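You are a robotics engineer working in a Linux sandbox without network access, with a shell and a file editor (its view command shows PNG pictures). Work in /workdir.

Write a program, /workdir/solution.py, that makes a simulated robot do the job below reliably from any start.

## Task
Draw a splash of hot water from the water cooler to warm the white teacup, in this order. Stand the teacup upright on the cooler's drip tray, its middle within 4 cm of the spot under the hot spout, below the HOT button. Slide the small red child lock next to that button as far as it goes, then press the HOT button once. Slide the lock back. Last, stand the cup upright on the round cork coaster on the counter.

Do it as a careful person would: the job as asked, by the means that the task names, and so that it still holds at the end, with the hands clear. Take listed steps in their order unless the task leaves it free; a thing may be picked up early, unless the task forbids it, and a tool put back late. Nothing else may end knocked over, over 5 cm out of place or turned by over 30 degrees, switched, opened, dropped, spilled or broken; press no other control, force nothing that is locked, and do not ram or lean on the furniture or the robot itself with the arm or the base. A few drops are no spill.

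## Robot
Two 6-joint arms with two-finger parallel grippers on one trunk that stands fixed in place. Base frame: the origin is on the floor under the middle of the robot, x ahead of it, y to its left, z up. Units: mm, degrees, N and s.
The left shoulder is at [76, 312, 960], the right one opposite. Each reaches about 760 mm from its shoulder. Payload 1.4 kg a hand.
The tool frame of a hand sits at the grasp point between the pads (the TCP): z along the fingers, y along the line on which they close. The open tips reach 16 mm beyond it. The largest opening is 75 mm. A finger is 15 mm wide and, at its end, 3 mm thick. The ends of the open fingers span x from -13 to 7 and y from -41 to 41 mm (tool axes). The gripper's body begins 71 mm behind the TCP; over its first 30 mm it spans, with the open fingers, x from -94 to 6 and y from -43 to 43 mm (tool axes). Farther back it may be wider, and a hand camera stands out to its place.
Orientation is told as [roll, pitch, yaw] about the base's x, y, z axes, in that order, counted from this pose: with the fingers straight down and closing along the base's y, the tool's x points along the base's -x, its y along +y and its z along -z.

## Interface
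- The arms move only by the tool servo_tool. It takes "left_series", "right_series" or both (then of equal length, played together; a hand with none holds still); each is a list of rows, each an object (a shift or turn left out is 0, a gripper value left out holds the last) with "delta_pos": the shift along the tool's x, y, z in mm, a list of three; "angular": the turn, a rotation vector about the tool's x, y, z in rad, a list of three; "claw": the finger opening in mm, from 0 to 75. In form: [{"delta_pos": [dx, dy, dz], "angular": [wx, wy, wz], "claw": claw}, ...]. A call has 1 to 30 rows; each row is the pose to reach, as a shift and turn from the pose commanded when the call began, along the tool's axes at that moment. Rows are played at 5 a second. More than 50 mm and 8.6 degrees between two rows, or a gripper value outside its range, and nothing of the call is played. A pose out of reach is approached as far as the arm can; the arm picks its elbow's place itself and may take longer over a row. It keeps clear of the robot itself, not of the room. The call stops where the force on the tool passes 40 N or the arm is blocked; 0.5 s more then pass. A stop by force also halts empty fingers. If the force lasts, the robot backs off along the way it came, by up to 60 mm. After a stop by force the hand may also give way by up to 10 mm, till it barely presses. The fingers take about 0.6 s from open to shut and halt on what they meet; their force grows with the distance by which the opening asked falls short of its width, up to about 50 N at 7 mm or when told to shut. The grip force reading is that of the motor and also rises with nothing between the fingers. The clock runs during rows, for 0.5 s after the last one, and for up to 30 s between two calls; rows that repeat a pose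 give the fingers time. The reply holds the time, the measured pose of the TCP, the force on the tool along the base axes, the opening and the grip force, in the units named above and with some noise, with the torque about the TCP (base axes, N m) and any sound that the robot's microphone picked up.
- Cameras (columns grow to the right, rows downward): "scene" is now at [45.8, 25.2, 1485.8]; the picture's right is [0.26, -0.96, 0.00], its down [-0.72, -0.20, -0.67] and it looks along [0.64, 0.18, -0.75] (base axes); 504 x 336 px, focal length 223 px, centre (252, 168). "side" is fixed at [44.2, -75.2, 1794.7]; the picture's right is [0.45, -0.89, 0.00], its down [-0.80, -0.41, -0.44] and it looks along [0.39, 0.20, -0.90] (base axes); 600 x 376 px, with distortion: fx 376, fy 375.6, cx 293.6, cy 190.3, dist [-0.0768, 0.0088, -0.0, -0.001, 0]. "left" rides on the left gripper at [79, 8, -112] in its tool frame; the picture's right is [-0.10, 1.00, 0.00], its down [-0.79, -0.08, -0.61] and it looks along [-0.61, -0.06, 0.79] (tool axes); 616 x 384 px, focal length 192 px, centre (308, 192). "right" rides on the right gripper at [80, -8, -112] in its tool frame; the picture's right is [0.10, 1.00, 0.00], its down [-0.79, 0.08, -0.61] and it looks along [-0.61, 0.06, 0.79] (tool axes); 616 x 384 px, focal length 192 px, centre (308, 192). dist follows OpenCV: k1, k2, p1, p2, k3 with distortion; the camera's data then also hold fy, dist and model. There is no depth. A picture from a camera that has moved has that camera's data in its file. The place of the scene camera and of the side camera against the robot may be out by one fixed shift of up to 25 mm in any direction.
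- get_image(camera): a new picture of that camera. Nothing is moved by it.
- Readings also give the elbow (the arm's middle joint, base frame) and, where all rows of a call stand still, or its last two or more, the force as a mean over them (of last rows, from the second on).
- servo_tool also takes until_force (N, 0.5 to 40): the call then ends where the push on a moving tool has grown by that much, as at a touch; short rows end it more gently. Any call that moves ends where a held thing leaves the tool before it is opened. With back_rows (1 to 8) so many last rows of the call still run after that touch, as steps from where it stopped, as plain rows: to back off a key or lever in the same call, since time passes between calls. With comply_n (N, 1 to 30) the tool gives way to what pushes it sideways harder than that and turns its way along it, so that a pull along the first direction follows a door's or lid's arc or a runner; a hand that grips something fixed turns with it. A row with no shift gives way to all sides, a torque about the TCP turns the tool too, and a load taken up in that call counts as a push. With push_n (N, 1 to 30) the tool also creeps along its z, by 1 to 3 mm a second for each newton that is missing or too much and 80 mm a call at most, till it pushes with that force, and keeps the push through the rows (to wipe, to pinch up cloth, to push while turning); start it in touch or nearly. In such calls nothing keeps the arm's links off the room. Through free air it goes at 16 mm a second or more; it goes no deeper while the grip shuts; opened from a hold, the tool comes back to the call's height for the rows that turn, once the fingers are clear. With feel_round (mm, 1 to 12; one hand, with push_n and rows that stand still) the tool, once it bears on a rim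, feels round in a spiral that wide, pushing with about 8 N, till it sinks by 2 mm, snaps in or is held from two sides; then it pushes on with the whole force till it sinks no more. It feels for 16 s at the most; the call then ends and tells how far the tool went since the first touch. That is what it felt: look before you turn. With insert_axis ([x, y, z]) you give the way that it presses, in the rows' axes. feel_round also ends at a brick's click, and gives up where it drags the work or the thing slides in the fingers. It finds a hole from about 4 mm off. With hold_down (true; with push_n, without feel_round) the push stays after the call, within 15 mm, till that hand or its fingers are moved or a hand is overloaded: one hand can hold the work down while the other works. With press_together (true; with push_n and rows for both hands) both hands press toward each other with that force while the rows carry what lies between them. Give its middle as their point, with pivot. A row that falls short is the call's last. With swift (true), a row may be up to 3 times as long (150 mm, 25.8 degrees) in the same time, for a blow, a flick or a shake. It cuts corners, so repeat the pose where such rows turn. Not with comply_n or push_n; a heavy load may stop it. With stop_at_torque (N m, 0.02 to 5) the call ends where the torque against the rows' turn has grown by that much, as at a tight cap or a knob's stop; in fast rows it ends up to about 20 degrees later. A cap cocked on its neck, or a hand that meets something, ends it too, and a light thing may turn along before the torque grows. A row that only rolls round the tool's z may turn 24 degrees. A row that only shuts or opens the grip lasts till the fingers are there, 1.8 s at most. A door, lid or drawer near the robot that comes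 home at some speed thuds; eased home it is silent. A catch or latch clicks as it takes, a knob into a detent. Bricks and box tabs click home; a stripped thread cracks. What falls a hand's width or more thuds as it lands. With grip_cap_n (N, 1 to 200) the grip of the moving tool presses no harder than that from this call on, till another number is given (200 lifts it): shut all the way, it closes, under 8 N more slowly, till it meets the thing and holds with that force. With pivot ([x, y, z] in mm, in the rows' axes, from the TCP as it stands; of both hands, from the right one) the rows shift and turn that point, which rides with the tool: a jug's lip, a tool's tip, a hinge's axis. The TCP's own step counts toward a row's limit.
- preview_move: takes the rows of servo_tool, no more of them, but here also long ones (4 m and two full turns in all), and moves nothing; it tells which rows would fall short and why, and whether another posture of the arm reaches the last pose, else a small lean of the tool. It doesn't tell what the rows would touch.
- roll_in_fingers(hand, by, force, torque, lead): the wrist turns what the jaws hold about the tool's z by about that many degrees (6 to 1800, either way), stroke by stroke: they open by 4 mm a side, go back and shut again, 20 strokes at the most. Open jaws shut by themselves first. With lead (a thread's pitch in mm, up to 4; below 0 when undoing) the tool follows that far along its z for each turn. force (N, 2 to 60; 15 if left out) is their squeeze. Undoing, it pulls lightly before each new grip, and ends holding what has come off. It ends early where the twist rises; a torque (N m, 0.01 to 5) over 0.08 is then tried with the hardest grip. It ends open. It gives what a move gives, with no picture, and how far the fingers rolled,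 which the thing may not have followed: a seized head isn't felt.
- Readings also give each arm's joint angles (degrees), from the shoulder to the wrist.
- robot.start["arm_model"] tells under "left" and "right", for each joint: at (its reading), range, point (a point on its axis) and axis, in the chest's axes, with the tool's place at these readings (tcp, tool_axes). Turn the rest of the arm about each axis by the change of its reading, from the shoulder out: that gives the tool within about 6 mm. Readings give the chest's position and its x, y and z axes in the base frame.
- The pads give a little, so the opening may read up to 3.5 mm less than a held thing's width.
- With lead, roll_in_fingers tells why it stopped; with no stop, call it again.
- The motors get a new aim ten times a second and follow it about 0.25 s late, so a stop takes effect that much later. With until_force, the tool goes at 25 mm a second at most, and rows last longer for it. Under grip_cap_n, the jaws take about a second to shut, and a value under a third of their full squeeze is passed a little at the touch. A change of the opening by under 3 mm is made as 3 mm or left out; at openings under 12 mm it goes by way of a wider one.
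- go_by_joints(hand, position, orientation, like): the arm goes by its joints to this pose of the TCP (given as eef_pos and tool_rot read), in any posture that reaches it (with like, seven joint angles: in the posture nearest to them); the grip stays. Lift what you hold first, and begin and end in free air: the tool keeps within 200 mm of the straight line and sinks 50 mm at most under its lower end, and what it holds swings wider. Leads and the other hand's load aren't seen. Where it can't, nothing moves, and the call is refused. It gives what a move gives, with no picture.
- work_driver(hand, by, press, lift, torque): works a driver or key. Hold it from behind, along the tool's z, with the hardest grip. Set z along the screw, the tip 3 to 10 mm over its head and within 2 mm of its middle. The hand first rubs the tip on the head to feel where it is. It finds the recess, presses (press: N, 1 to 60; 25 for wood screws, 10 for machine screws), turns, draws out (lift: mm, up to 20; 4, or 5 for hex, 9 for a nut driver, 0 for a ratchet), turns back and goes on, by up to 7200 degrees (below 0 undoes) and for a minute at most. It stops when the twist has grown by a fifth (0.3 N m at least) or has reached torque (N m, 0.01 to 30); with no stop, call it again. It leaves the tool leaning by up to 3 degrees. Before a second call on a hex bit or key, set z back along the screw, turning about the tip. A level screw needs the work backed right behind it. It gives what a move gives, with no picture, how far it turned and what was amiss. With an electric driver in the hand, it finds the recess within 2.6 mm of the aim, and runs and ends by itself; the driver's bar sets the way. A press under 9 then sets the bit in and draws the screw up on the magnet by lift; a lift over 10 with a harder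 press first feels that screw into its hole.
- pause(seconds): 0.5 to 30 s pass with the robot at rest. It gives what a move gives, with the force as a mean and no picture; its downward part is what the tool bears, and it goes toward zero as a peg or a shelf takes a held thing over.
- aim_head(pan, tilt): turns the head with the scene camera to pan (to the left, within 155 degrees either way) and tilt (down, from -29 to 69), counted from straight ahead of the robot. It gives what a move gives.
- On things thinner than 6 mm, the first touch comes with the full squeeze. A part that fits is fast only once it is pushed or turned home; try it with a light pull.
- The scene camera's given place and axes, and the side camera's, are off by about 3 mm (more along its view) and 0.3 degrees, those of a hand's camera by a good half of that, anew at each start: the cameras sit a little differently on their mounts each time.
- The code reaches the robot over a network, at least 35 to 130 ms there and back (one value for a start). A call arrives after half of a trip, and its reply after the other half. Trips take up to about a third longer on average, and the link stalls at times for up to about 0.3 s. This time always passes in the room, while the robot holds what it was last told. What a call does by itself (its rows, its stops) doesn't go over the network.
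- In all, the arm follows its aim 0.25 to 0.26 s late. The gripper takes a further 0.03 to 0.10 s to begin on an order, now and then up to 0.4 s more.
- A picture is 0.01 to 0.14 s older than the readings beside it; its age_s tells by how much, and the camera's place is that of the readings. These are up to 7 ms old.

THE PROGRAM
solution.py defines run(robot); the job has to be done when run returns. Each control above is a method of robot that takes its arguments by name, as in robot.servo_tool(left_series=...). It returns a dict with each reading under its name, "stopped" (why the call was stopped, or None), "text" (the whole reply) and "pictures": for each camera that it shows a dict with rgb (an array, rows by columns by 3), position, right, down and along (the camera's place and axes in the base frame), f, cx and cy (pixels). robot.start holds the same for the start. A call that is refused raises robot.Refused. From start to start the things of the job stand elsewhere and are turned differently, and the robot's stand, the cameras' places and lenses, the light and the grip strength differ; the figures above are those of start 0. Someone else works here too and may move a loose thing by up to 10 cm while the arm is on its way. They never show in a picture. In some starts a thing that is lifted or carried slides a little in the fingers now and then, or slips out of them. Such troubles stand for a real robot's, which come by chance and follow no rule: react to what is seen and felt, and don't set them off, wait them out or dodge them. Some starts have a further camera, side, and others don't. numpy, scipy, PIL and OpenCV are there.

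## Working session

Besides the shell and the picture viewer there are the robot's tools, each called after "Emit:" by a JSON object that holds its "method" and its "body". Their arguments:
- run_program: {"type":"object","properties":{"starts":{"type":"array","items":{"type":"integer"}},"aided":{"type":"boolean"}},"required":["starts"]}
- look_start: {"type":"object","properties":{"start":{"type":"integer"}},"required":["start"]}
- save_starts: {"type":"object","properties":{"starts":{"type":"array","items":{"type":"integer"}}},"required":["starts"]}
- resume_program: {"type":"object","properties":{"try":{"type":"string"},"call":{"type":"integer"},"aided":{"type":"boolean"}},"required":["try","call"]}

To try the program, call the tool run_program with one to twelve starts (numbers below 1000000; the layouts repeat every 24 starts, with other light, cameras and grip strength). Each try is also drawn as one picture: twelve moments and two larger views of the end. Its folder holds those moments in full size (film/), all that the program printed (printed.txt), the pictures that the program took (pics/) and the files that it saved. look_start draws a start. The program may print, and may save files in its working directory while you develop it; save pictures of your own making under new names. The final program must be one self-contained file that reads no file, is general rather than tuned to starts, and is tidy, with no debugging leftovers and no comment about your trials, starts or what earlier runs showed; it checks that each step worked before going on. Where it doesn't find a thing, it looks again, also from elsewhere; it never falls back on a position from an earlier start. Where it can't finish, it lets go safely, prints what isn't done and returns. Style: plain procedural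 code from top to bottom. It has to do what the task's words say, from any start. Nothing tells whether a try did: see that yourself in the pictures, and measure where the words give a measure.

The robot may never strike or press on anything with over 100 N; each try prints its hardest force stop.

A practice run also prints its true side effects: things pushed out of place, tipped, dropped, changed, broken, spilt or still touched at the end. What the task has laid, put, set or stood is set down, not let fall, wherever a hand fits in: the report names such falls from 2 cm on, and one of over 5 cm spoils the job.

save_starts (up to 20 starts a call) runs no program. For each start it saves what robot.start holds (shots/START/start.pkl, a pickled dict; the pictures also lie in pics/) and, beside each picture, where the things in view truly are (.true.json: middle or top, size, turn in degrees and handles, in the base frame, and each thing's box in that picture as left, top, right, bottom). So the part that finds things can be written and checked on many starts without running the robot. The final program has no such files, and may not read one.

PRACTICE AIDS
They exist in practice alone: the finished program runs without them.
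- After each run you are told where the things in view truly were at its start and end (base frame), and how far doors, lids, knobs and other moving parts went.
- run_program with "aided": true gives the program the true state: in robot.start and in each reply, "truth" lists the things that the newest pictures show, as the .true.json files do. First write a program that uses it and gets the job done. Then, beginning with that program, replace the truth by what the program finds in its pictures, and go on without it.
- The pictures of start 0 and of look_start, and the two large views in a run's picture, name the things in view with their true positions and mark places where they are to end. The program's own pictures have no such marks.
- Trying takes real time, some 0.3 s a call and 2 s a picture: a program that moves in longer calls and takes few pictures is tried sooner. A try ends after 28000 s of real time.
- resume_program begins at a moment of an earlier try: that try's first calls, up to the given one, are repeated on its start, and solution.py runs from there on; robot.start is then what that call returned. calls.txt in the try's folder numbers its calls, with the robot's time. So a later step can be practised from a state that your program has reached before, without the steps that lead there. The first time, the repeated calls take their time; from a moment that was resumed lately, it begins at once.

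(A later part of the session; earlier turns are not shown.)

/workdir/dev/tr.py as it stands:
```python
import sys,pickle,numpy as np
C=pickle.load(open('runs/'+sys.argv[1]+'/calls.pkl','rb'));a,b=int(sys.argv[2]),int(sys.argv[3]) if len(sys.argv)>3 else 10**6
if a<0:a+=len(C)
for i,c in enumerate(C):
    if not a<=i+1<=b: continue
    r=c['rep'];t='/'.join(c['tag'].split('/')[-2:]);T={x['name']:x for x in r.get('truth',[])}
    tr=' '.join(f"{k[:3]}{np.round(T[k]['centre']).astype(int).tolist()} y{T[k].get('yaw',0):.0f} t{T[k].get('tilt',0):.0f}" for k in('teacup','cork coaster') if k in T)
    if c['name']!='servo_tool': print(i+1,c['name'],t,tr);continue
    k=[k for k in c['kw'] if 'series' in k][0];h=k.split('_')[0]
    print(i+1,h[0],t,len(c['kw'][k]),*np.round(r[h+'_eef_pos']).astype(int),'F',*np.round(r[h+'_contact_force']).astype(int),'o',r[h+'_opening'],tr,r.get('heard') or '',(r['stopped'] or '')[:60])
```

```bash
cd /workdir && python dev/an2.py '023*'; python dev/tr.py 023_start124 1 400 | sed 's/cor\[.*t0//' > /tmp/t.txt; n=$(grep -n "swing_allowance" /tmp/t.txt | sed -n 3p | cut -d: -f1); m=$(grep -n "cup_to_tray/close_look" /tmp/t.txt | head -1 | cut -d: -f1); sed -n "$n,${m}p" /tmp/t.txt | cut -c1-110
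```

```text
023_123 tray true[-55. -10.] seen[-37.  -9.] tray true[-19.  -4.] seen[-0. -2.] coaster true[-14.  -2.] seen[-3.  4.] tilt@release [2, 21, 5, 18, 17] F 17 clicks 3 
023_124 tray true[-46.  -4.] seen[-30.  -1.] tray true[-39.  -4.] seen[-24.  -0.] tray true[-37.  -4.] seen[-21.  -2.] tray true[-17.   1.] seen[-1.  2.] coaster true[-22.  -2.] seen[-10.  -1.] tilt@release [1, 15, 14, 14, 1, 1, 17] F 20 clicks 3 
76 get_image leave_cup/swing_allowance tea[570, -227, 669] y-180 t19 
77 r set_down/move 1 516 -230 676 F -2 0 2 o 10.8 tea[563, -230, 656] y180 t21   
78 r set_down/move 1 516 -230 677 F -1 1 1 o 10.8 tea[564, -229, 657] y180 t21   
79 r set_down/nudge 1 516 -230 668 F -2 -1 5 o 10.8 tea[563, -230, 648] y180 t21   
80 r feel/nudge 1 516 -230 666 F -2 -1 2 o 10.8 tea[564, -230, 646] y180 t21   
81 r feel/nudge 1 516 -230 662 F -2 0 2 o 10.8 tea[563, -230, 642] y180 t21   
82 r feel/nudge 1 517 -230 661 F -1 0 3 o 10.8 tea[565, -230, 641] y180 t21   
83 r feel/nudge 1 519 -230 660 F -1 1 2 o 10.8 tea[568, -229, 641] y180 t20   
84 r feel/nudge 1 520 -229 659 F -1 1 3 o 10.8 tea[569, -229, 641] y180 t20   
85 r feel/nudge 1 520 -230 659 F -1 0 4 o 10.8 tea[569, -229, 640] y-180 t19   
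86 r feel/nudge 1 520 -230 658 F 1 1 1 o 10.8 tea[569, -229, 640] y-180 t18   
87 r feel/nudge 1 520 -229 657 F 1 1 2 o 10.8 tea[569, -229, 640] y-180 t18   
88 r feel/nudge 1 519 -230 656 F 1 0 3 o 10.8 tea[568, -229, 640] y-180 t17   
89 r feel/nudge 1 518 -230 655 F 1 1 4 o 10.8 tea[568, -229, 639] y-180 t17   
90 r feel/nudge 1 518 -230 655 F -1 1 5 o 10.8 tea[568, -229, 639] y-180 t16   
91 r feel/nudge 1 518 -230 653 F -3 0 7 o 10.8 tea[568, -229, 639] y-180 t16   
92 r feel/nudge 1 518 -229 653 F -2 0 6 o 10.8 tea[569, -229, 639] y-180 t15   
93 r feel/nudge 1 518 -229 652 F -1 0 5 o 10.8 tea[569, -229, 638] y-180 t14   
94 r feel/nudge 1 518 -230 651 F -2 1 5 o 10.8 tea[570, -229, 638] y-180 t14   
95 r feel/nudge 1 518 -229 650 F -1 0 5 o 10.8 tea[570, -229, 638] y-180 t13   
96 r feel/nudge 1 518 -230 650 F 0 1 5 o 10.8 tea[569, -229, 638] y-180 t13   
97 r feel/nudge 1 518 -230 649 F -1 0 6 o 10.8 tea[569, -229, 638] y-180 t12   
98 r feel/nudge 1 518 -230 648 F 0 1 6 o 10.8 tea[569, -229, 637] y-180 t12   
99 r feel/nudge 1 517 -230 647 F -3 0 8 o 10.8 tea[569, -229, 637] y-180 t11   
100 r feel/nudge 1 517 -230 646 F -3 0 8 o 10.8 tea[569, -229, 637] y-180 t11   
101 r feel/nudge 1 517 -230 645 F -2 0 8 o 10.8 tea[569, -229, 636] y-180 t10   
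102 r feel/nudge 1 517 -230 644 F -2 -1 9 o 10.8 tea[570, -229, 636] y-180 t10   
103 r feel/nudge 1 518 -230 644 F -4 0 10 o 10.8 tea[570, -229, 636] y-180 t9   
104 r feel/nudge 1 517 -230 643 F -4 1 10 o 10.8 tea[570, -230, 636] y-180 t9   
105 r feel/nudge 1 518 -230 642 F -4 0 10 o 10.8 tea[570, -230, 635] y-180 t8   
106 r feel/nudge 1 517 -230 641 F -2 0 8 o 10.8 tea[571, -230, 635] y-180 t8   
107 r feel/nudge 1 517 -230 640 F 0 1 9 o 10.8 tea[570, -230, 635] y-180 t7   
108 r feel/nudge 4 498 -234 653 F 0 0 -3 o 10.8 tea[548, -234, 639] y180 t15   
109 r set_down/grip 4 489 -235 646 F -1 -1 -1 o 50.7 tea[539, -234, 631] y-180 t0   
110 r leave_cup/move 2 486 -230 660 F 1 0 -2 o 50.7 tea[539, -234, 631] y-180 t0   
111 r leave_cup/grip 4 485 -230 659 F 1 -1 -5 o 74.7 tea[539, -234, 631] y-180 t0   
112 r close_look/move 1 475 -229 686 F 2 0 -1 o 74.7 tea[539, -234, 631] y-180 t0   
113 get_image cup_to_tray/close_look tea[539, -234, 631] y-180 t0 
```

```bash
cd /workdir && ls && ls src dev && wc -l src/*.py && cat src/a_head.py src/d_motion.py
```

```text
dev
pics
ref.pkl
runs
shots
solution.py
src
src_bak2
src_bak3
start0
summ.py
view
dev:
Q.pkl
V.pkl
an.py
an2.py
ba.py
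ba2.py
base.py
calls.py
cupfit.py
data.py
e1.py
e2.py
e3.py
e4.py
e5.py
e6.py
ev.py
feat.py
feat2.py
gr.py
grille.py
h1.py
h2.py
h3.py
mk.sh
mont.py
q.py
q87.py
ref.py
reg.py
regs.py
sc_err.py
side.py
sw.py
tc.py
tc2.py
th.py
tk.py
tr.py
ts.py
tv.py
tv2.py
util.py
wrap.py
zz.py

src:
a_head.py
b_vision.py
c_vision2.py
d_motion.py
e_task.py
  107 src/a_head.py
  227 src/b_vision.py
   88 src/c_vision2.py
  143 src/d_motion.py
  494 src/e_task.py
 1059 total
"""Warm the white teacup with a splash of hot water from the water cooler.

Lengths are in mm, angles in degrees, places in the robot's base frame. A hand
truly lies a little off its readings, so each hand measures what it is about to
touch with its own camera, and contact is felt by the hand ceasing to follow.
"""
from itertools import product
from types import SimpleNamespace

import cv2
import numpy as np
from scipy.ndimage import distance_transform_edt, gaussian_filter1d, map_coordinates
from scipy.optimize import least_squares
from scipy.spatial.transform import Rotation

UP = np.array([0.0, 0.0, 1.0])
FINGERS_DOWN = np.diag([-1.0, 1.0, -1.0])
HEADINGS = np.arange(-180, 180, 3.0)
WORKTOP_HEIGHT = 910.0

# Columns: brightness, yellowness and redness, scaled so that 1 is a clear difference.
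CONTRAST = np.array([[1, 1, 1], [1, 1, -1], [1, -2, 0]]) / [0.35, 0.05, 0.04]

# Round things are outlines of (depth below the top, radius).
CUP = [(0, 42.5), (1, 43), (6, 42.6), (12, 42), (19, 41), (26, 39.7), (32, 38),
       (37, 36.2), (42, 33.6), (47, 30.2), (52, 25.8), (62, 20)]
CUP_HANDLE = [(6, 44), (5, 51), (8, 59), (14, 64), (19, 65), (24, 64), (31, 59), (36, 51), (41, 44), (44, 34)]
COASTER = [(0, 44.5)]
CUP_HEIGHT = 62.0
CUP_TOE = np.array([20.0, 0, -CUP_HEIGHT])
COASTER_HEIGHT = 6.0

# The cooler's parts, from the middle of the HOT button's face: x inward, y left, z up.
HOT = np.array([3.0, 0, 0])
COLD = np.array([3.0, -120, 0])
LOCK = np.array([0.5, 65, 0])
LOCK_TRAVEL = 22.0
UNDER_SPOUT = np.array([72.0, 0, -300])
GRILLE = np.array([[17.0, 53, -300], [132, 53, -300], [132, -173, -300], [17, -173, -300]])

# The arms: ranges of the six working joints, and how the fingers take things.
JOINT_RANGES = np.array([[-148, 173], [-88, 118], [25, 175], [-88, 88], [2, 178], [-118, 118]])
HANDS = ("left", "right")
HEAD_VIEWS = [(5, 52), (25, 56), (-35, 52), (45, 50), (-65, 50), (0, 38)]
FINGERTIP = 16.0
HANDLE_TILT = 52.0
PANEL_TILT = 72.0
HANDLE_GRASP = (-56, 0, -24)
BEFORE_HANDLE = (-70, 0, -20)
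LOOK_ON_COUNTER = (-78, 0, 55)
LOOK_ON_TRAY = (-100, 0, 25)
CARRY_HEIGHT = 24.0
MOST_FORCE = 33.0
TRIES = 4
STEP_TRIES = 6


class Mishap(Exception):
    """A step did not work, but may on another try."""


class Unfinished(Exception):
    """A step did not work and cannot be put right."""


# ---------------------------------------------------------------- geometry

def unit(v):
    return v / np.linalg.norm(v, axis=-1, keepdims=True)


def wrap(degrees):
    return (degrees + 180) % 360 - 180


def heading(degrees):
    angle = np.radians(degrees)
    return np.stack([np.cos(angle), np.sin(angle), 0 * angle], -1)


def bearing(v):
    return np.degrees(np.arctan2(v[1], v[0]))


def gap(a, b):
    """Distance between two places as seen from above."""
    return np.linalg.norm((a - b)[..., :2], axis=-1)


def turn(rotation_vector):
    return Rotation.from_rotvec(rotation_vector, degrees=True).as_matrix()


def yawed(yaw):
    return turn(yaw * UP)


def aim(yaw, tilt, roll=0.0):
    """Tool axes with the fingers tilted from straight down toward a heading."""
    return Rotation.from_euler("ZXY", [yaw, roll, -tilt], degrees=True).as_matrix() @ FINGERS_DOWN


def grid(centre, reach, step, heights=(0,)):
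    span = np.arange(-reach, reach + 1, step)
    return centre + np.stack(np.meshgrid(span, span, heights), -1).reshape(-1, 3)


# ---------------------------------------------------------------- arms

def shoulder(bot, hand):
    return np.array(bot.now["chest position"]) + [60, 300 if hand == "left" else -300, 0]


def nearer_hand(bot, place):
    return min(HANDS, key=lambda hand: gap(shoulder(bot, hand), place))


def outward(bot, hand, place):
    return bearing(place - shoulder(bot, hand))


def leeway(bot, hand, place, axes):
    """Degrees that the tightest joint has left with the tool in this pose; below 0 it is out of reach."""
    if gap(place + axes @ [79, 0, -112], shoulder(bot, hand)) < 110:
        return -1.0  # the hand's camera would meet the shoulder
    wrist = place + axes @ [-43.6, 0, -166.5] - shoulder(bot, hand)
    ahead = heading(bearing(wrist))
    aside = np.cross(UP, ahead)
    x, _, z = axes.T
    pitch = np.arctan2(z @ ahead, z[2]) % (2 * np.pi)
    link = np.sin(pitch) * ahead + np.cos(pitch) * UP
    forearm_end = wrist - 74 * link
    out, up = forearm_end @ ahead - 20, forearm_end[2]
    bend = np.arccos(np.clip((out ** 2 + up ** 2 - 264 ** 2 - 252.3 ** 2) / (2 * 264 * 252.3), -1, 1))
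    lift = np.arctan2(out, up) - np.arctan2(252.3 * np.sin(bend), 264 + 252.3 * np.cos(bend))
    elbow = bend + np.radians(13.76)
    swivel = np.cross(aside, link)
    mirror = 1 if hand == "right" else -1
    joints = np.degrees([mirror * np.arctan2(ahead[1], ahead[0]), lift, elbow, pitch - lift - elbow,
                         np.pi / 2 - mirror * np.arcsin(z @ aside), np.arctan2(x @ np.cross(z, swivel), x @ swivel)])
    return min((joints - JOINT_RANGES[:, 0]).min(), (JOINT_RANGES[:, 1] - joints).min())


def tool(bot, hand):
    """The measured place and axes of a hand."""
    axes = Rotation.from_euler("xyz", bot.now[hand + "_tool_rot"], degrees=True).as_matrix() @ FINGERS_DOWN
    return np.array(bot.now[hand + "_eef_pos"], float), axes


def down_at_tray(bot, hand):
    return tool(bot, hand)[0][2] < WORKTOP_HEIGHT - 150


def note_release(bot):
    """Remember that the cup has left the fingers, and whether that was at the drip tray."""
    bot.cup_on_tray = down_at_tray(bot, bot.held.hand)
    bot.held = None


def play(bot, hand, rows, **options):
    """Play rows, and complain if they are stopped or the cup leaves the fingers."""
    reply = bot.robot.servo_tool(**{hand + "_series": rows}, **options)
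    bot.now.update(reply)
    bot.clicked |= "click" in str(reply.get("heard"))
    if bot.held and bot.held.hand == hand and reply[hand + "_opening"] < bot.held.least_opening:
        note_release(bot)
        raise Mishap("the cup slipped out of the fingers")
    if reply["stopped"]:
        raise Mishap(f"the {hand} arm was stopped ({reply['stopped']})")


def nudge(bot, hand, shift):
    """Shift the command without turning the tool."""
    local = tool(bot, hand)[1].T @ shift
    count = int(np.linalg.norm(local) // 15) + 1
    play(bot, hand, [{"delta_pos": (local * k / count).tolist()} for k in range(1, count + 1)])


def move(bot, hand, place, axes, step=30.0, within=None):
    """Go straight to a pose, gently and turning about the cup if one is held; if asked, to within so many mm."""
    holding = bot.held and bot.held.hand == hand
    pivot, step, turn_step = (bot.held.offset, min(step, 20), 5) if holding else (np.zeros(3), step, 6)
    for correction in range(5 if within else 1):
        here, facing = tool(bot, hand)
        spin = Rotation.from_matrix(facing.T @ axes).as_rotvec(degrees=True)
        if correction and np.linalg.norm(place - here) < within and np.linalg.norm(spin) < 2:
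            break
        shift = facing.T @ (place + axes @ pivot - here) - pivot
        count = int(min(30, 1 + max(np.linalg.norm(shift) / step, np.linalg.norm(spin) / turn_step)))
        shares = np.arange(1, count + 1) / count * (0.8 if correction else 1)
        play(bot, hand, [{"delta_pos": (pivot + share * shift - turn(share * spin) @ pivot).tolist(),
                          "angular": np.radians(share * spin).tolist()} for share in shares])
    if np.linalg.norm(tool(bot, hand)[0] - place) > (12 if within else 45):
        raise Mishap(f"the {hand} hand did not get to where it was sent")
    if holding:
        bot.held.trail.append((place, axes))


def grip(bot, hand, opening):
    """Set the fingers and return the opening that they come to."""
    play(bot, hand, [{"claw": opening}] * 4)
    return bot.now[hand + "_opening"]


def force(bot, hand):
    return np.array(bot.now[hand + "_contact_force"], float)


def feel(bot, hand, way, limit, lag_at_touch=8.0, least=0.0, yielding=False):
    """Creep along a way until the hand stops following, then ease off; returns how far it went.

    The hand keeps to its line or, if yielding, gives way to what pushes it sideways.
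    """
    start = tool(bot, hand)[0]
    went = [0.0]
    while went[-1] < limit:
        aside = 0.4 * force(bot, hand) if yielding else 0.7 * (start - tool(bot, hand)[0])
        nudge(bot, hand, 3 * way + np.clip(aside - (aside @ way) * way, -3, 3))
        went.append((tool(bot, hand)[0] - start) @ way)
        lag = 3 * (len(went) - 1) - went[-1]
        stalled = len(went) > 3 and went[-1] - went[-3] < 2.2 and lag > lag_at_touch and went[-1] >= least
        if stalled or np.linalg.norm(force(bot, hand)) > MOST_FORCE or lag > 90:
            nudge(bot, hand, -max(lag - lag_at_touch / 2, 0) * way)
            break
    return went[-1]


def park(bot, hand, swing=55):
    """Draw a hand up and back to its own side, out of the head's view."""
    here, axes = tool(bot, hand)
    base = shoulder(bot, hand)
    yaw = swing if hand == "left" else -swing
    goal = base + 270 * heading(yaw) + 90 * UP
    if gap(here, goal) > 60:
        now = outward(bot, hand, here)
        move(bot, hand, base + np.clip(gap(here, base), 270, 330) * heading(now) + 90 * UP, aim(now, 35))
        if abs(now - yaw) > 60:
            move(bot, hand, base + 290 * heading((now + yaw) / 2) + 90 * UP, aim((now + yaw) / 2, 35))
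    move(bot, hand, goal, aim(yaw, 35), within=10)


def swing_toward(bot, hand, place):
    """Swing a raised hand round its shoulder until it faces a place."""
    base = shoulder(bot, hand)
    now, yaw = outward(bot, hand, tool(bot, hand)[0]), outward(bot, hand, place)
    if abs(yaw - now) > 40:
        for between in np.linspace(now, yaw, int(abs(yaw - now) // 60) + 2)[1:]:
            move(bot, hand, base + 290 * heading(between) + 100 * UP, aim(between, 35))
```

```bash
cd /workdir && cat src/e_task.py
```

```text
# ---------------------------------------------------------------- looking

def picture(bot, camera):
    pic = dict(bot.robot.get_image(camera=camera)["pictures"][camera])
    for key in ("position", "right", "down", "along"):
        pic[key] = np.array(pic[key], float)
    pic["soft"] = cv2.GaussianBlur(pic["rgb"].astype(np.float32), (0, 0), 0.7)
    pic["grain"] = unlikeness(cv2.GaussianBlur(pic["soft"], (0, 0), 2), pic["soft"])[..., None]
    pic["cues"] = colour_cues(pic["soft"])
    pic["lean_doubt"] = 0.05 if camera == "scene" else 2.0
    return pic


def levelled(bot, hand, pose):
    """A thing's place for the hand that sees it, given how upright things seem to lean in its picture."""
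    here = tool(bot, hand)[0]
    return here + turn([pose[3], pose[4], 0]).T @ (pose[:3] - here)


def search_room(bot, finder, what, cameras=("scene",)):
    """Look round, with the head turned and the arms swung in several ways, until the finder finds something."""
    views = np.roll(HEAD_VIEWS, -bot.attempt, axis=0).tolist()
    for swing in (55, 10, 85):
        for hand in HANDS:
            park(bot, hand, swing)
        for pan, tilt in views:
            bot.now.update(bot.robot.aim_head(pan=pan, tilt=tilt))
            bot.now.update(bot.robot.pause(seconds=0.5))
            for camera in cameras if [pan, tilt] == views[0] else ("scene",):
                found = finder(picture(bot, camera))
                if found is not None:
                    return found
    raise Unfinished(f"{what} cannot be seen")


def locate_cup(bot):
    """The place of the rim of the cup on the worktop, as the head sees it."""
    def finder(pic):
        bot.counter = bot.counter or find_counter(pic)
        if bot.counter is None:
            return None
        places = bot.counter.places
        in_reach = np.minimum(*(gap(places, shoulder(bot, hand)) for hand in HANDS)) < 720
        return find_cup(pic, places[in_reach] + CUP_HEIGHT * UP, 0.1)

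    return search_room(bot, finder, "the upright cup by the coaster").top


def locate_coaster(bot):
    """Bring the coaster's place up to date, unless the head finds it covered."""
    def finder(pic):
        coaster = find_coaster(pic, bot.counter.places + COASTER_HEIGHT * UP, 0.1)
        return coaster.top if coaster and coaster.quality > 1.3 else bot.counter.coaster

    bot.counter.coaster = search_room(bot, finder, "the coaster")


def places_round(guess):
    return grid(guess, 120, 5, (-24, -12, 0, 12, 24))


def close_look(bot, hand, finder, guess, viewpoint, what):
    """Measure a round thing with a hand's camera; a faint or unexpected find has to be seen twice."""
    glimpsed, level = False, guess[2]
    for sidestep in (0, 10, -10, 20, -20):
        place, axes = viewpoint(guess)
        if leeway(bot, hand, place, axes) < 0:
            break
        move(bot, hand, place + sidestep * axes[:, 1] + abs(sidestep) / 2 * UP, axes, within=6)
        pic = picture(bot, hand)
        found = finder(pic, places_round(np.r_[guess[:2], level]), 40)
        if found is not None:
            found.pic, found.place = pic, levelled(bot, hand, found.pose)
            off = np.linalg.norm(found.place - guess)
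            if off < 22 and found.quality > 1.1 or off < 12 and glimpsed:
                return found
            guess, glimpsed = found.place, True
    raise Mishap(f"the {hand} hand did not see {what}")


def inspect_cup(bot, hand, rim):
    """The cup's rim and the way its handle points, seen from as steeply above as the arm allows."""
    def viewpoint(rim):
        for tilt in range(5, 60, 5):
            axes = aim(outward(bot, hand, rim) + swerve, tilt)
            place = rim - 20 * UP - axes @ [28, 0, 100]
            if leeway(bot, hand, place, axes) > 6:
                break
        return place, axes

    swing_toward(bot, hand, rim)
    evidence = np.zeros(len(HEADINGS))
    for swerve in (0, 35, -35):
        if swerve and leeway(bot, hand, *viewpoint(rim)) < 6:
            continue
        cup = close_look(bot, hand, find_cup, rim, viewpoint, "the cup")
        evidence += handle_evidence(cup.pic, cup)
        rim, (handle, sure) = cup.place, likeliest_heading(evidence)
        if sure:
            break
    return rim, handle


def measure_cooler(bot):
    """Find the cooler, and measure it with the camera of the hand that will work it."""
    rough = search_room(bot, find_buttons, "the cooler's buttons", ("scene",) + HANDS).pose
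    hand = bot.server = nearer_hand(bot, rough[:3])
    bot.hot, bot.facing = rough[:3], rough[5]
    swing_toward(bot, hand, bot.hot)
    grip(bot, hand, 0)
    for offset in ([-130, -55, 90], [-150, -45, 110], [-115, -70, 100], [-165, -55, 85]):
        move(bot, hand, at_cooler(bot, offset), aim(bot.facing, 35), within=6)
        pic = picture(bot, hand)
        buttons = find_buttons(pic)
        fit = buttons and find_grille(pic, buttons)
        if fit:
            bot.hot, bot.facing = levelled(bot, hand, fit.pose), fit.pose[5]
            return
    raise Mishap("the cooler's buttons and drip tray cannot be made out")


def at_cooler(bot, offset):
    return bot.hot + yawed(bot.facing) @ offset


# ---------------------------------------------------------------- handling the cup

def handle_pose(rim, yaw, offset=HANDLE_GRASP):
    return rim + yawed(yaw) @ offset, aim(yaw, HANDLE_TILT)


def rim_pose(rim, yaw, tilt, side, height=-8):
    return rim + yawed(yaw) @ [2, 40 * side, height], aim(yaw, tilt, -7 * side)


def handle_leeway(bot, hand, rim, yaw):
    """The joints' leeway for looking at the cup and taking its handle along a heading."""
    if abs(wrap(yaw - outward(bot, hand, rim))) > 55:
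        return -1.0
    return min(leeway(bot, hand, *handle_pose(rim, yaw, offset))
               for offset in (LOOK_ON_COUNTER, BEFORE_HANDLE, HANDLE_GRASP))


def best_heading(bot, hands, rim):
    """The heading of a hold on the handle that suits these hands best."""
    def merit(hand, yaw):
        room = np.mean([min(handle_leeway(bot, hand, rim, yaw + error), 15) for error in (-8, 0, 0, 8)])
        return room - abs(yaw - outward(bot, hand, rim)) / 5

    return max(range(-120, 121, 4), key=lambda yaw: min(merit(hand, yaw) for hand in hands))


def sight_before_grasp(bot, hand, rim, handle, viewpoint):
    """The rim's place from close by, after checking that a cup that was moved has not been turned."""
    cup = close_look(bot, hand, find_cup, rim, viewpoint, "the cup")
    seen, sure = likeliest_heading(handle_evidence(cup.pic, cup))
    if not bot.cup_on_tray and (gap(cup.place, rim) > 45 or sure and abs(wrap(seen - handle)) > 25):
        raise Mishap("the cup does not stand as it did")
    return cup.place


def close_on_cup(bot, hand, rim, widths):
    """Shut the fingers and check that they hold a part of the cup that wide."""
    if not widths[0] < grip(bot, hand, 0) < widths[1]:
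        raise Mishap("the fingers missed the cup")
    here, axes = tool(bot, hand)
    bot.held = SimpleNamespace(hand=hand, offset=axes.T @ (rim - here), least_opening=widths[0] / 2,
                               trail=[(here, axes)])


def take_handle(bot, hand, rim, yaw, look_from):
    """Take the cup by its handle, approaching along a heading, and lift it a little; returns where its rim was."""
    grip(bot, hand, 75)
    rim = sight_before_grasp(bot, hand, rim, yaw + 180, lambda rim: handle_pose(rim, yaw, look_from))
    place, axes = handle_pose(rim, yaw)
    if leeway(bot, hand, place, axes) < 0:
        raise Mishap("the cup's handle is out of reach")
    grip(bot, hand, 55)
    move(bot, hand, *handle_pose(rim, yaw, BEFORE_HANDLE), step=15, within=4)
    move(bot, hand, place, axes, step=8, within=2.5)
    close_on_cup(bot, hand, rim, (7, 24))
    move(bot, hand, place + CARRY_HEIGHT * UP - 10 * heading(yaw), axes, step=8, within=5)
    return rim


def set_down(bot, hand, place, axes, allowance=0.0):
    """Carry the cup to just above this pose of the hand, lower it until it stands, and let go.

    A cup that has swung touches early, and is rolled upright on its foot.
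    """
    move(bot, hand, place + allowance + CARRY_HEIGHT * UP, axes, within=3)
    way = -unit(allowance + CARRY_HEIGHT * UP)
    nudge(bot, hand, 7 * way)
    room = (place - tool(bot, hand)[0]) @ way
    if feel(bot, hand, way, room + 30, least=room - (3 if np.any(allowance) else 20)) >= room + 30:
        raise Mishap("the cup met nothing to stand on")
    note_release(bot)
    grip(bot, hand, bot.now[hand + "_opening"] + 40)


def swing_allowance(bot, hand, yaw):
    """The shift of the hand that makes up for the cup having swung down in the fingers.

    At the drip tray it is only upward, as the wrist is close to the buttons there.
    """
    swing = swing_in_grip(picture(bot, hand), *tool(bot, hand))
    toe = CUP_TOE - HANDLE_GRASP
    forward, _, up = toe - turn([0, swing if swing > 8 else 0, 0]) @ toe
    return up * UP + (0 if down_at_tray(bot, hand) else forward) * heading(yaw)


def leave_cup(bot, hand, rim, yaw):
    """Bring the cup by its handle to a place, watching how it hangs, set it down and draw the fingers off it."""
    place, axes = handle_pose(rim, yaw)
    away = (tool(bot, hand)[0] - place) * [1, 1, 0]
    for short in (away * 85 / max(gap(away, UP), 85), 0):
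        move(bot, hand, place + short + CARRY_HEIGHT * UP + swing_allowance(bot, hand, yaw), axes)
    set_down(bot, hand, place, axes, swing_allowance(bot, hand, yaw))
    move(bot, hand, *handle_pose(rim, yaw, (-88, 0, 0)), step=12)
    grip(bot, hand, 75)


def transfer_spot(bot):
    """The rim's place for a cup on free worktop, as near to the hand that works the cooler as is safe."""
    counter = bot.counter
    free = counter.places[(counter.room >= 80) & (gap(counter.places, counter.coaster) > 105)]
    free = free[gap(free, shoulder(bot, bot.server)) > 400]
    if not len(free):
        raise Unfinished("there is no free place on the counter")
    return free[gap(free, shoulder(bot, bot.server)).argmin()] + CUP_HEIGHT * UP


def plan_turn(bot, hand, rim, handle, spot, wanted):
    """Tilt, side of the rim and the two headings that bring the handle nearest to the wanted way."""
    def headings(place, tilt, side):
        return [(off, outward(bot, hand, place) + off) for off in range(-90, 91, 6)
                if all(leeway(bot, hand, *rim_pose(place, outward(bot, hand, place) + off, tilt, side, height)) > 6
                       for height in (-8, 55))]

    plans = []
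    for tilt, side in product((26, 36, 46), (1, -1)):
        for (off, take), (off_after, put) in product(headings(rim, tilt, side), headings(spot, tilt, side)):
            if abs(wrap(handle - take - 90 * side)) > 75 and abs(put - take) < 170:
                cost = 4 * abs(wrap(handle + put - take - wanted)) + tilt + (off ** 2 + off_after ** 2) / 80
                plans.append((cost, tilt, side, take, put))
    if not plans:
        raise Mishap("the cup is out of reach")
    return min(plans)[1:]


def turn_cup(bot, hand, rim, handle, spot, wanted):
    """Carry the cup by its rim to the spot, turning its handle toward the wanted way."""
    tilt, side, take, put = plan_turn(bot, hand, rim, handle, spot, wanted)
    grip(bot, hand, 42)
    rim = sight_before_grasp(bot, hand, rim, handle, lambda rim: rim_pose(rim, take, tilt, side, 55))
    place, axes = rim_pose(rim, take, tilt, side)
    move(bot, hand, place + 30 * UP, axes, step=15, within=4)
    move(bot, hand, place, axes, step=10, within=3)
    close_on_cup(bot, hand, rim, (2, 12))
    move(bot, hand, place + CARRY_HEIGHT * UP, axes, step=8, within=5)
    spot = np.r_[spot[:2], rim[2]]
    set_down(bot, hand, *rim_pose(spot, put, tilt, side))
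    move(bot, hand, *rim_pose(spot, put, tilt, side, 60), step=15)
    return spot


def fetch_from_counter(bot, taker):
    """End with the cup's handle in the taker's fingers, just above the counter."""
    rim = locate_cup(bot)
    hand = nearer_hand(bot, rim)
    rim, handle = inspect_cup(bot, hand, rim)
    for turns in range(TRIES):
        if handle_leeway(bot, taker, rim, handle + 180) > 4:
            break
        if turns == TRIES - 1:
            raise Mishap("the cup's handle could not be turned toward the hand")
        spot = transfer_spot(bot)
        rim = turn_cup(bot, hand, rim, handle, spot, best_heading(bot, [taker], spot) + 180)
        rim, handle = inspect_cup(bot, hand, rim)
    if hand != taker:
        park(bot, hand)
        swing_toward(bot, taker, rim)
    bot.rim_level[taker] = take_handle(bot, taker, rim, handle + 180, LOOK_ON_COUNTER)[2]


def pass_cooler(bot, down):
    """Lead the hand along the cooler's front, down to the drip tray or up from it."""
    route = [[-165, 10, 100], [-135, 0, -125], [-100, 0, -225]]
    for offset in route if down else route[::-1]:
        move(bot, bot.server, at_cooler(bot, offset), aim(bot.facing, HANDLE_TILT))


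def wanted_on_tray(bot):
    """The rim's place: under the spout, but a little to the front so that the wrist keeps off the buttons."""
    return at_cooler(bot, UNDER_SPOUT + [-13, 0, CUP_HEIGHT])


def fetch_from_tray(bot):
    swing_toward(bot, bot.server, bot.hot)
    pass_cooler(bot, down=True)
    take_handle(bot, bot.server, wanted_on_tray(bot), bot.facing, LOOK_ON_TRAY)


def cup_to_tray(bot):
    hand, rim = bot.server, wanted_on_tray(bot)
    if bot.cup_on_tray:
        fetch_from_tray(bot)
    else:
        fetch_from_counter(bot, hand)
        pass_cooler(bot, down=True)
    leave_cup(bot, hand, rim, bot.facing)
    cup = close_look(bot, hand, find_cup, rim, lambda rim: handle_pose(rim, bot.facing, LOOK_ON_TRAY), "the cup")
    if gap(cup.place, rim) > 15:
        raise Mishap("the cup does not stand under the hot spout")
    pass_cooler(bot, down=False)


def put_aside(bot, hand, taker):
    """Stand the held cup on free worktop where the taker can get at its handle."""
    spot = np.r_[transfer_spot(bot)[:2], bot.rim_level[hand] + 2]
    yaw = best_heading(bot, [hand, taker], spot)
    leave_cup(bot, hand, spot, yaw)
    move(bot, hand, *handle_pose(spot, yaw, LOOK_ON_COUNTER), step=20)
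    park(bot, hand)


def measure_coaster(bot, hand, yaw):
    """Measure the coaster with the empty hand, unless the cup has come to cover it since that was last done."""
    top = bot.counter.coaster
    if bot.coaster is None or bot.cup_on_tray or gap(locate_cup(bot), top) > 95:
        swing_toward(bot, hand, top)
        bot.coaster = close_look(bot, hand, find_coaster, top,
                                 lambda top: handle_pose(top + CUP_HEIGHT * UP, yaw, LOOK_ON_COUNTER), "the coaster").place


def cup_to_coaster(bot):
    locate_coaster(bot)
    hand, rim = bot.server, bot.counter.coaster + CUP_HEIGHT * UP
    if handle_leeway(bot, hand, rim, best_heading(bot, [hand], rim)) < 12:
        hand = nearer_hand(bot, rim)
    if bot.cup_on_tray and hand != bot.server:
        fetch_from_tray(bot)
        pass_cooler(bot, down=False)
        put_aside(bot, bot.server, hand)
    yaw = best_heading(bot, [hand], rim)
    measure_coaster(bot, hand, yaw)
    if bot.cup_on_tray:
        fetch_from_tray(bot)
        pass_cooler(bot, down=False)
    else:
        fetch_from_counter(bot, hand)
    rim = bot.coaster + CUP_HEIGHT * UP
    leave_cup(bot, hand, rim, yaw)
    cup = close_look(bot, hand, find_cup, rim, lambda rim: handle_pose(rim, yaw, LOOK_ON_COUNTER), "the cup")
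    if not stands_on_cork(cup.pic, cup):
        take_handle(bot, hand, cup.place, yaw, LOOK_ON_COUNTER)
        put_aside(bot, hand, hand)
        raise Mishap("the coaster was not under the cup")
    if gap(cup.place, bot.coaster) > 16:
        raise Mishap("the cup does not stand in the middle of the coaster")
    park(bot, hand)


# ---------------------------------------------------------------- working the cooler

def look_at_panel(bot):
    """The places of HOT and of the lock for the hand, and how far the lock is slid up."""
    hand = bot.server
    swing_toward(bot, hand, bot.hot)
    grip(bot, hand, 38)
    for offset in ([-55, 63, 48], [-75, 45, 62], [-70, 70, 65], [-90, 20, 60]):
        move(bot, hand, at_cooler(bot, offset), aim(bot.facing, PANEL_TILT), within=6)
        fit = find_buttons(picture(bot, hand))
        if fit and np.linalg.norm(fit.pose[:3] - bot.hot) < 45:
            hot, lock = cooler_points(fit.pose, np.array([[0, 0, 0], LOCK + fit.slide * UP]))
            return hot, lock, fit.slide
    raise Mishap("the cooler's buttons cannot be made out")


def slide_lock(bot, goal):
    """Pinch the lock and slide it to its upper or lower stop, until it is seen to be there."""
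    hand, axes, inward = bot.server, aim(bot.facing, PANEL_TILT), heading(bot.facing)
    way = UP if goal else -UP
    for attempt in range(TRIES + 1):
        _, lock, slide = look_at_panel(bot)
        if abs(slide - goal) < 3:
            return
        if attempt == TRIES:
            raise Unfinished("the child lock does not slide")
        place = lock - FINGERTIP * axes[:, 2]
        move(bot, hand, place - 18 * inward, axes, step=15, within=2.5)
        move(bot, hand, place - 4 * inward, axes, step=5, within=2.5)
        feel(bot, hand, inward, 16, lag_at_touch=5)
        nudge(bot, hand, -7 * inward)
        if 14 < grip(bot, hand, 0) < 25:
            feel(bot, hand, way, 32, lag_at_touch=18 + 12 * attempt, least=abs(slide - goal) - 3, yielding=True)
        grip(bot, hand, 38)
        nudge(bot, hand, -35 * inward)


def open_lock(bot):
    slide_lock(bot, LOCK_TRAVEL)


def shut_lock(bot):
    slide_lock(bot, 0)


def press_hot(bot):
    """Press HOT with the shut fingertips until it clicks, and come off it at once; never after it has clicked."""
    hand, axes, inward = bot.server, aim(bot.facing, PANEL_TILT), heading(bot.facing)
    if bot.attempt and bot.clicked:
        return
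    bot.clicked = False
    hot = look_at_panel(bot)[0]
    grip(bot, hand, 0)
    place = hot - FINGERTIP * axes[:, 2]
    move(bot, hand, place - 25 * inward, axes, step=15, within=3)
    move(bot, hand, place - 10 * inward, axes, step=5, within=2.5)
    sent = 0
    while not bot.clicked and sent < 60 and np.linalg.norm(force(bot, hand)) < MOST_FORCE:
        nudge(bot, hand, 3 * inward)
        sent += 3
    nudge(bot, hand, 3 * inward)
    nudge(bot, hand, -(sent + 25) * inward)
    if not bot.clicked:
        raise Mishap("the HOT button did not click")


# ---------------------------------------------------------------- the job

def withdraw(bot):
    """Take a held cup back the way it came, and bring both hands clear of everything."""
    if bot.held:
        hand, trail = bot.held.hand, bot.held.trail
        for pose in trail[:0:-1]:
            move(bot, hand, *pose)
        set_down(bot, hand, *trail[0])
    for hand in HANDS:
        here, axes = tool(bot, hand)
        depth, beside, height = yawed(-bot.facing) @ (here - bot.hot)
        at_cooler_front = hand == bot.server and beside < 200 and height < 70
        if not (at_cooler_front and height > -100 and bot.now[hand + "_opening"] < 3):
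            grip(bot, hand, min(bot.now[hand + "_opening"] + 25, 75))
        if at_cooler_front:
            move(bot, hand, at_cooler(bot, [min(depth, -110), beside, height + 5]), axes, step=15)
            for level in (max(height, -125), 100):
                move(bot, hand, at_cooler(bot, [-150, 0, level]), aim(bot.facing, HANDLE_TILT))
        elif here[2] < WORKTOP_HEIGHT + 115:
            move(bot, hand, np.r_[here[:2], WORKTOP_HEIGHT + 125], axes, step=15)
        park(bot, hand)


def get_clear(bot):
    """Withdraw, trying again if that is hindered too."""
    for _ in range(TRIES):
        try:
            return withdraw(bot)
        except (Mishap, bot.robot.Refused) as trouble:
            print(f"Trouble while withdrawing: {trouble}.")


def succeeds(bot, step):
    """Do a step, getting clear and beginning it again after a mishap."""
    for bot.attempt in range(STEP_TRIES):
        try:
            step(bot)
            return True
        except (Mishap, Unfinished, bot.robot.Refused) as trouble:
            print(f"Trouble: {trouble}.")
            get_clear(bot)
            if isinstance(trouble, Unfinished) or bot.held:
                break
    return False


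def run(robot):
    bot = SimpleNamespace(robot=robot, now=dict(robot.start), attempt=0, server=None, hot=np.zeros(3), facing=0.0,
                          counter=None, coaster=None, rim_level={}, held=None, cup_on_tray=False, clicked=False)
    to_do = {measure_cooler: "find the water cooler",
             cup_to_tray: "stand the cup under the hot spout",
             open_lock: "slide the child lock open",
             press_hot: "press HOT",
             shut_lock: "slide the child lock back",
             cup_to_coaster: "stand the cup on the coaster"}
    for step in list(to_do):
        if not succeeds(bot, step):
            if step in (open_lock, press_hot) and succeeds(bot, shut_lock):
                del to_do[shut_lock]
                get_clear(bot)
            print("Not done:", "; ".join(to_do.values()))
            return
        del to_do[step]
    print("Done: the cup stands on the coaster with its splash of hot water.")
```

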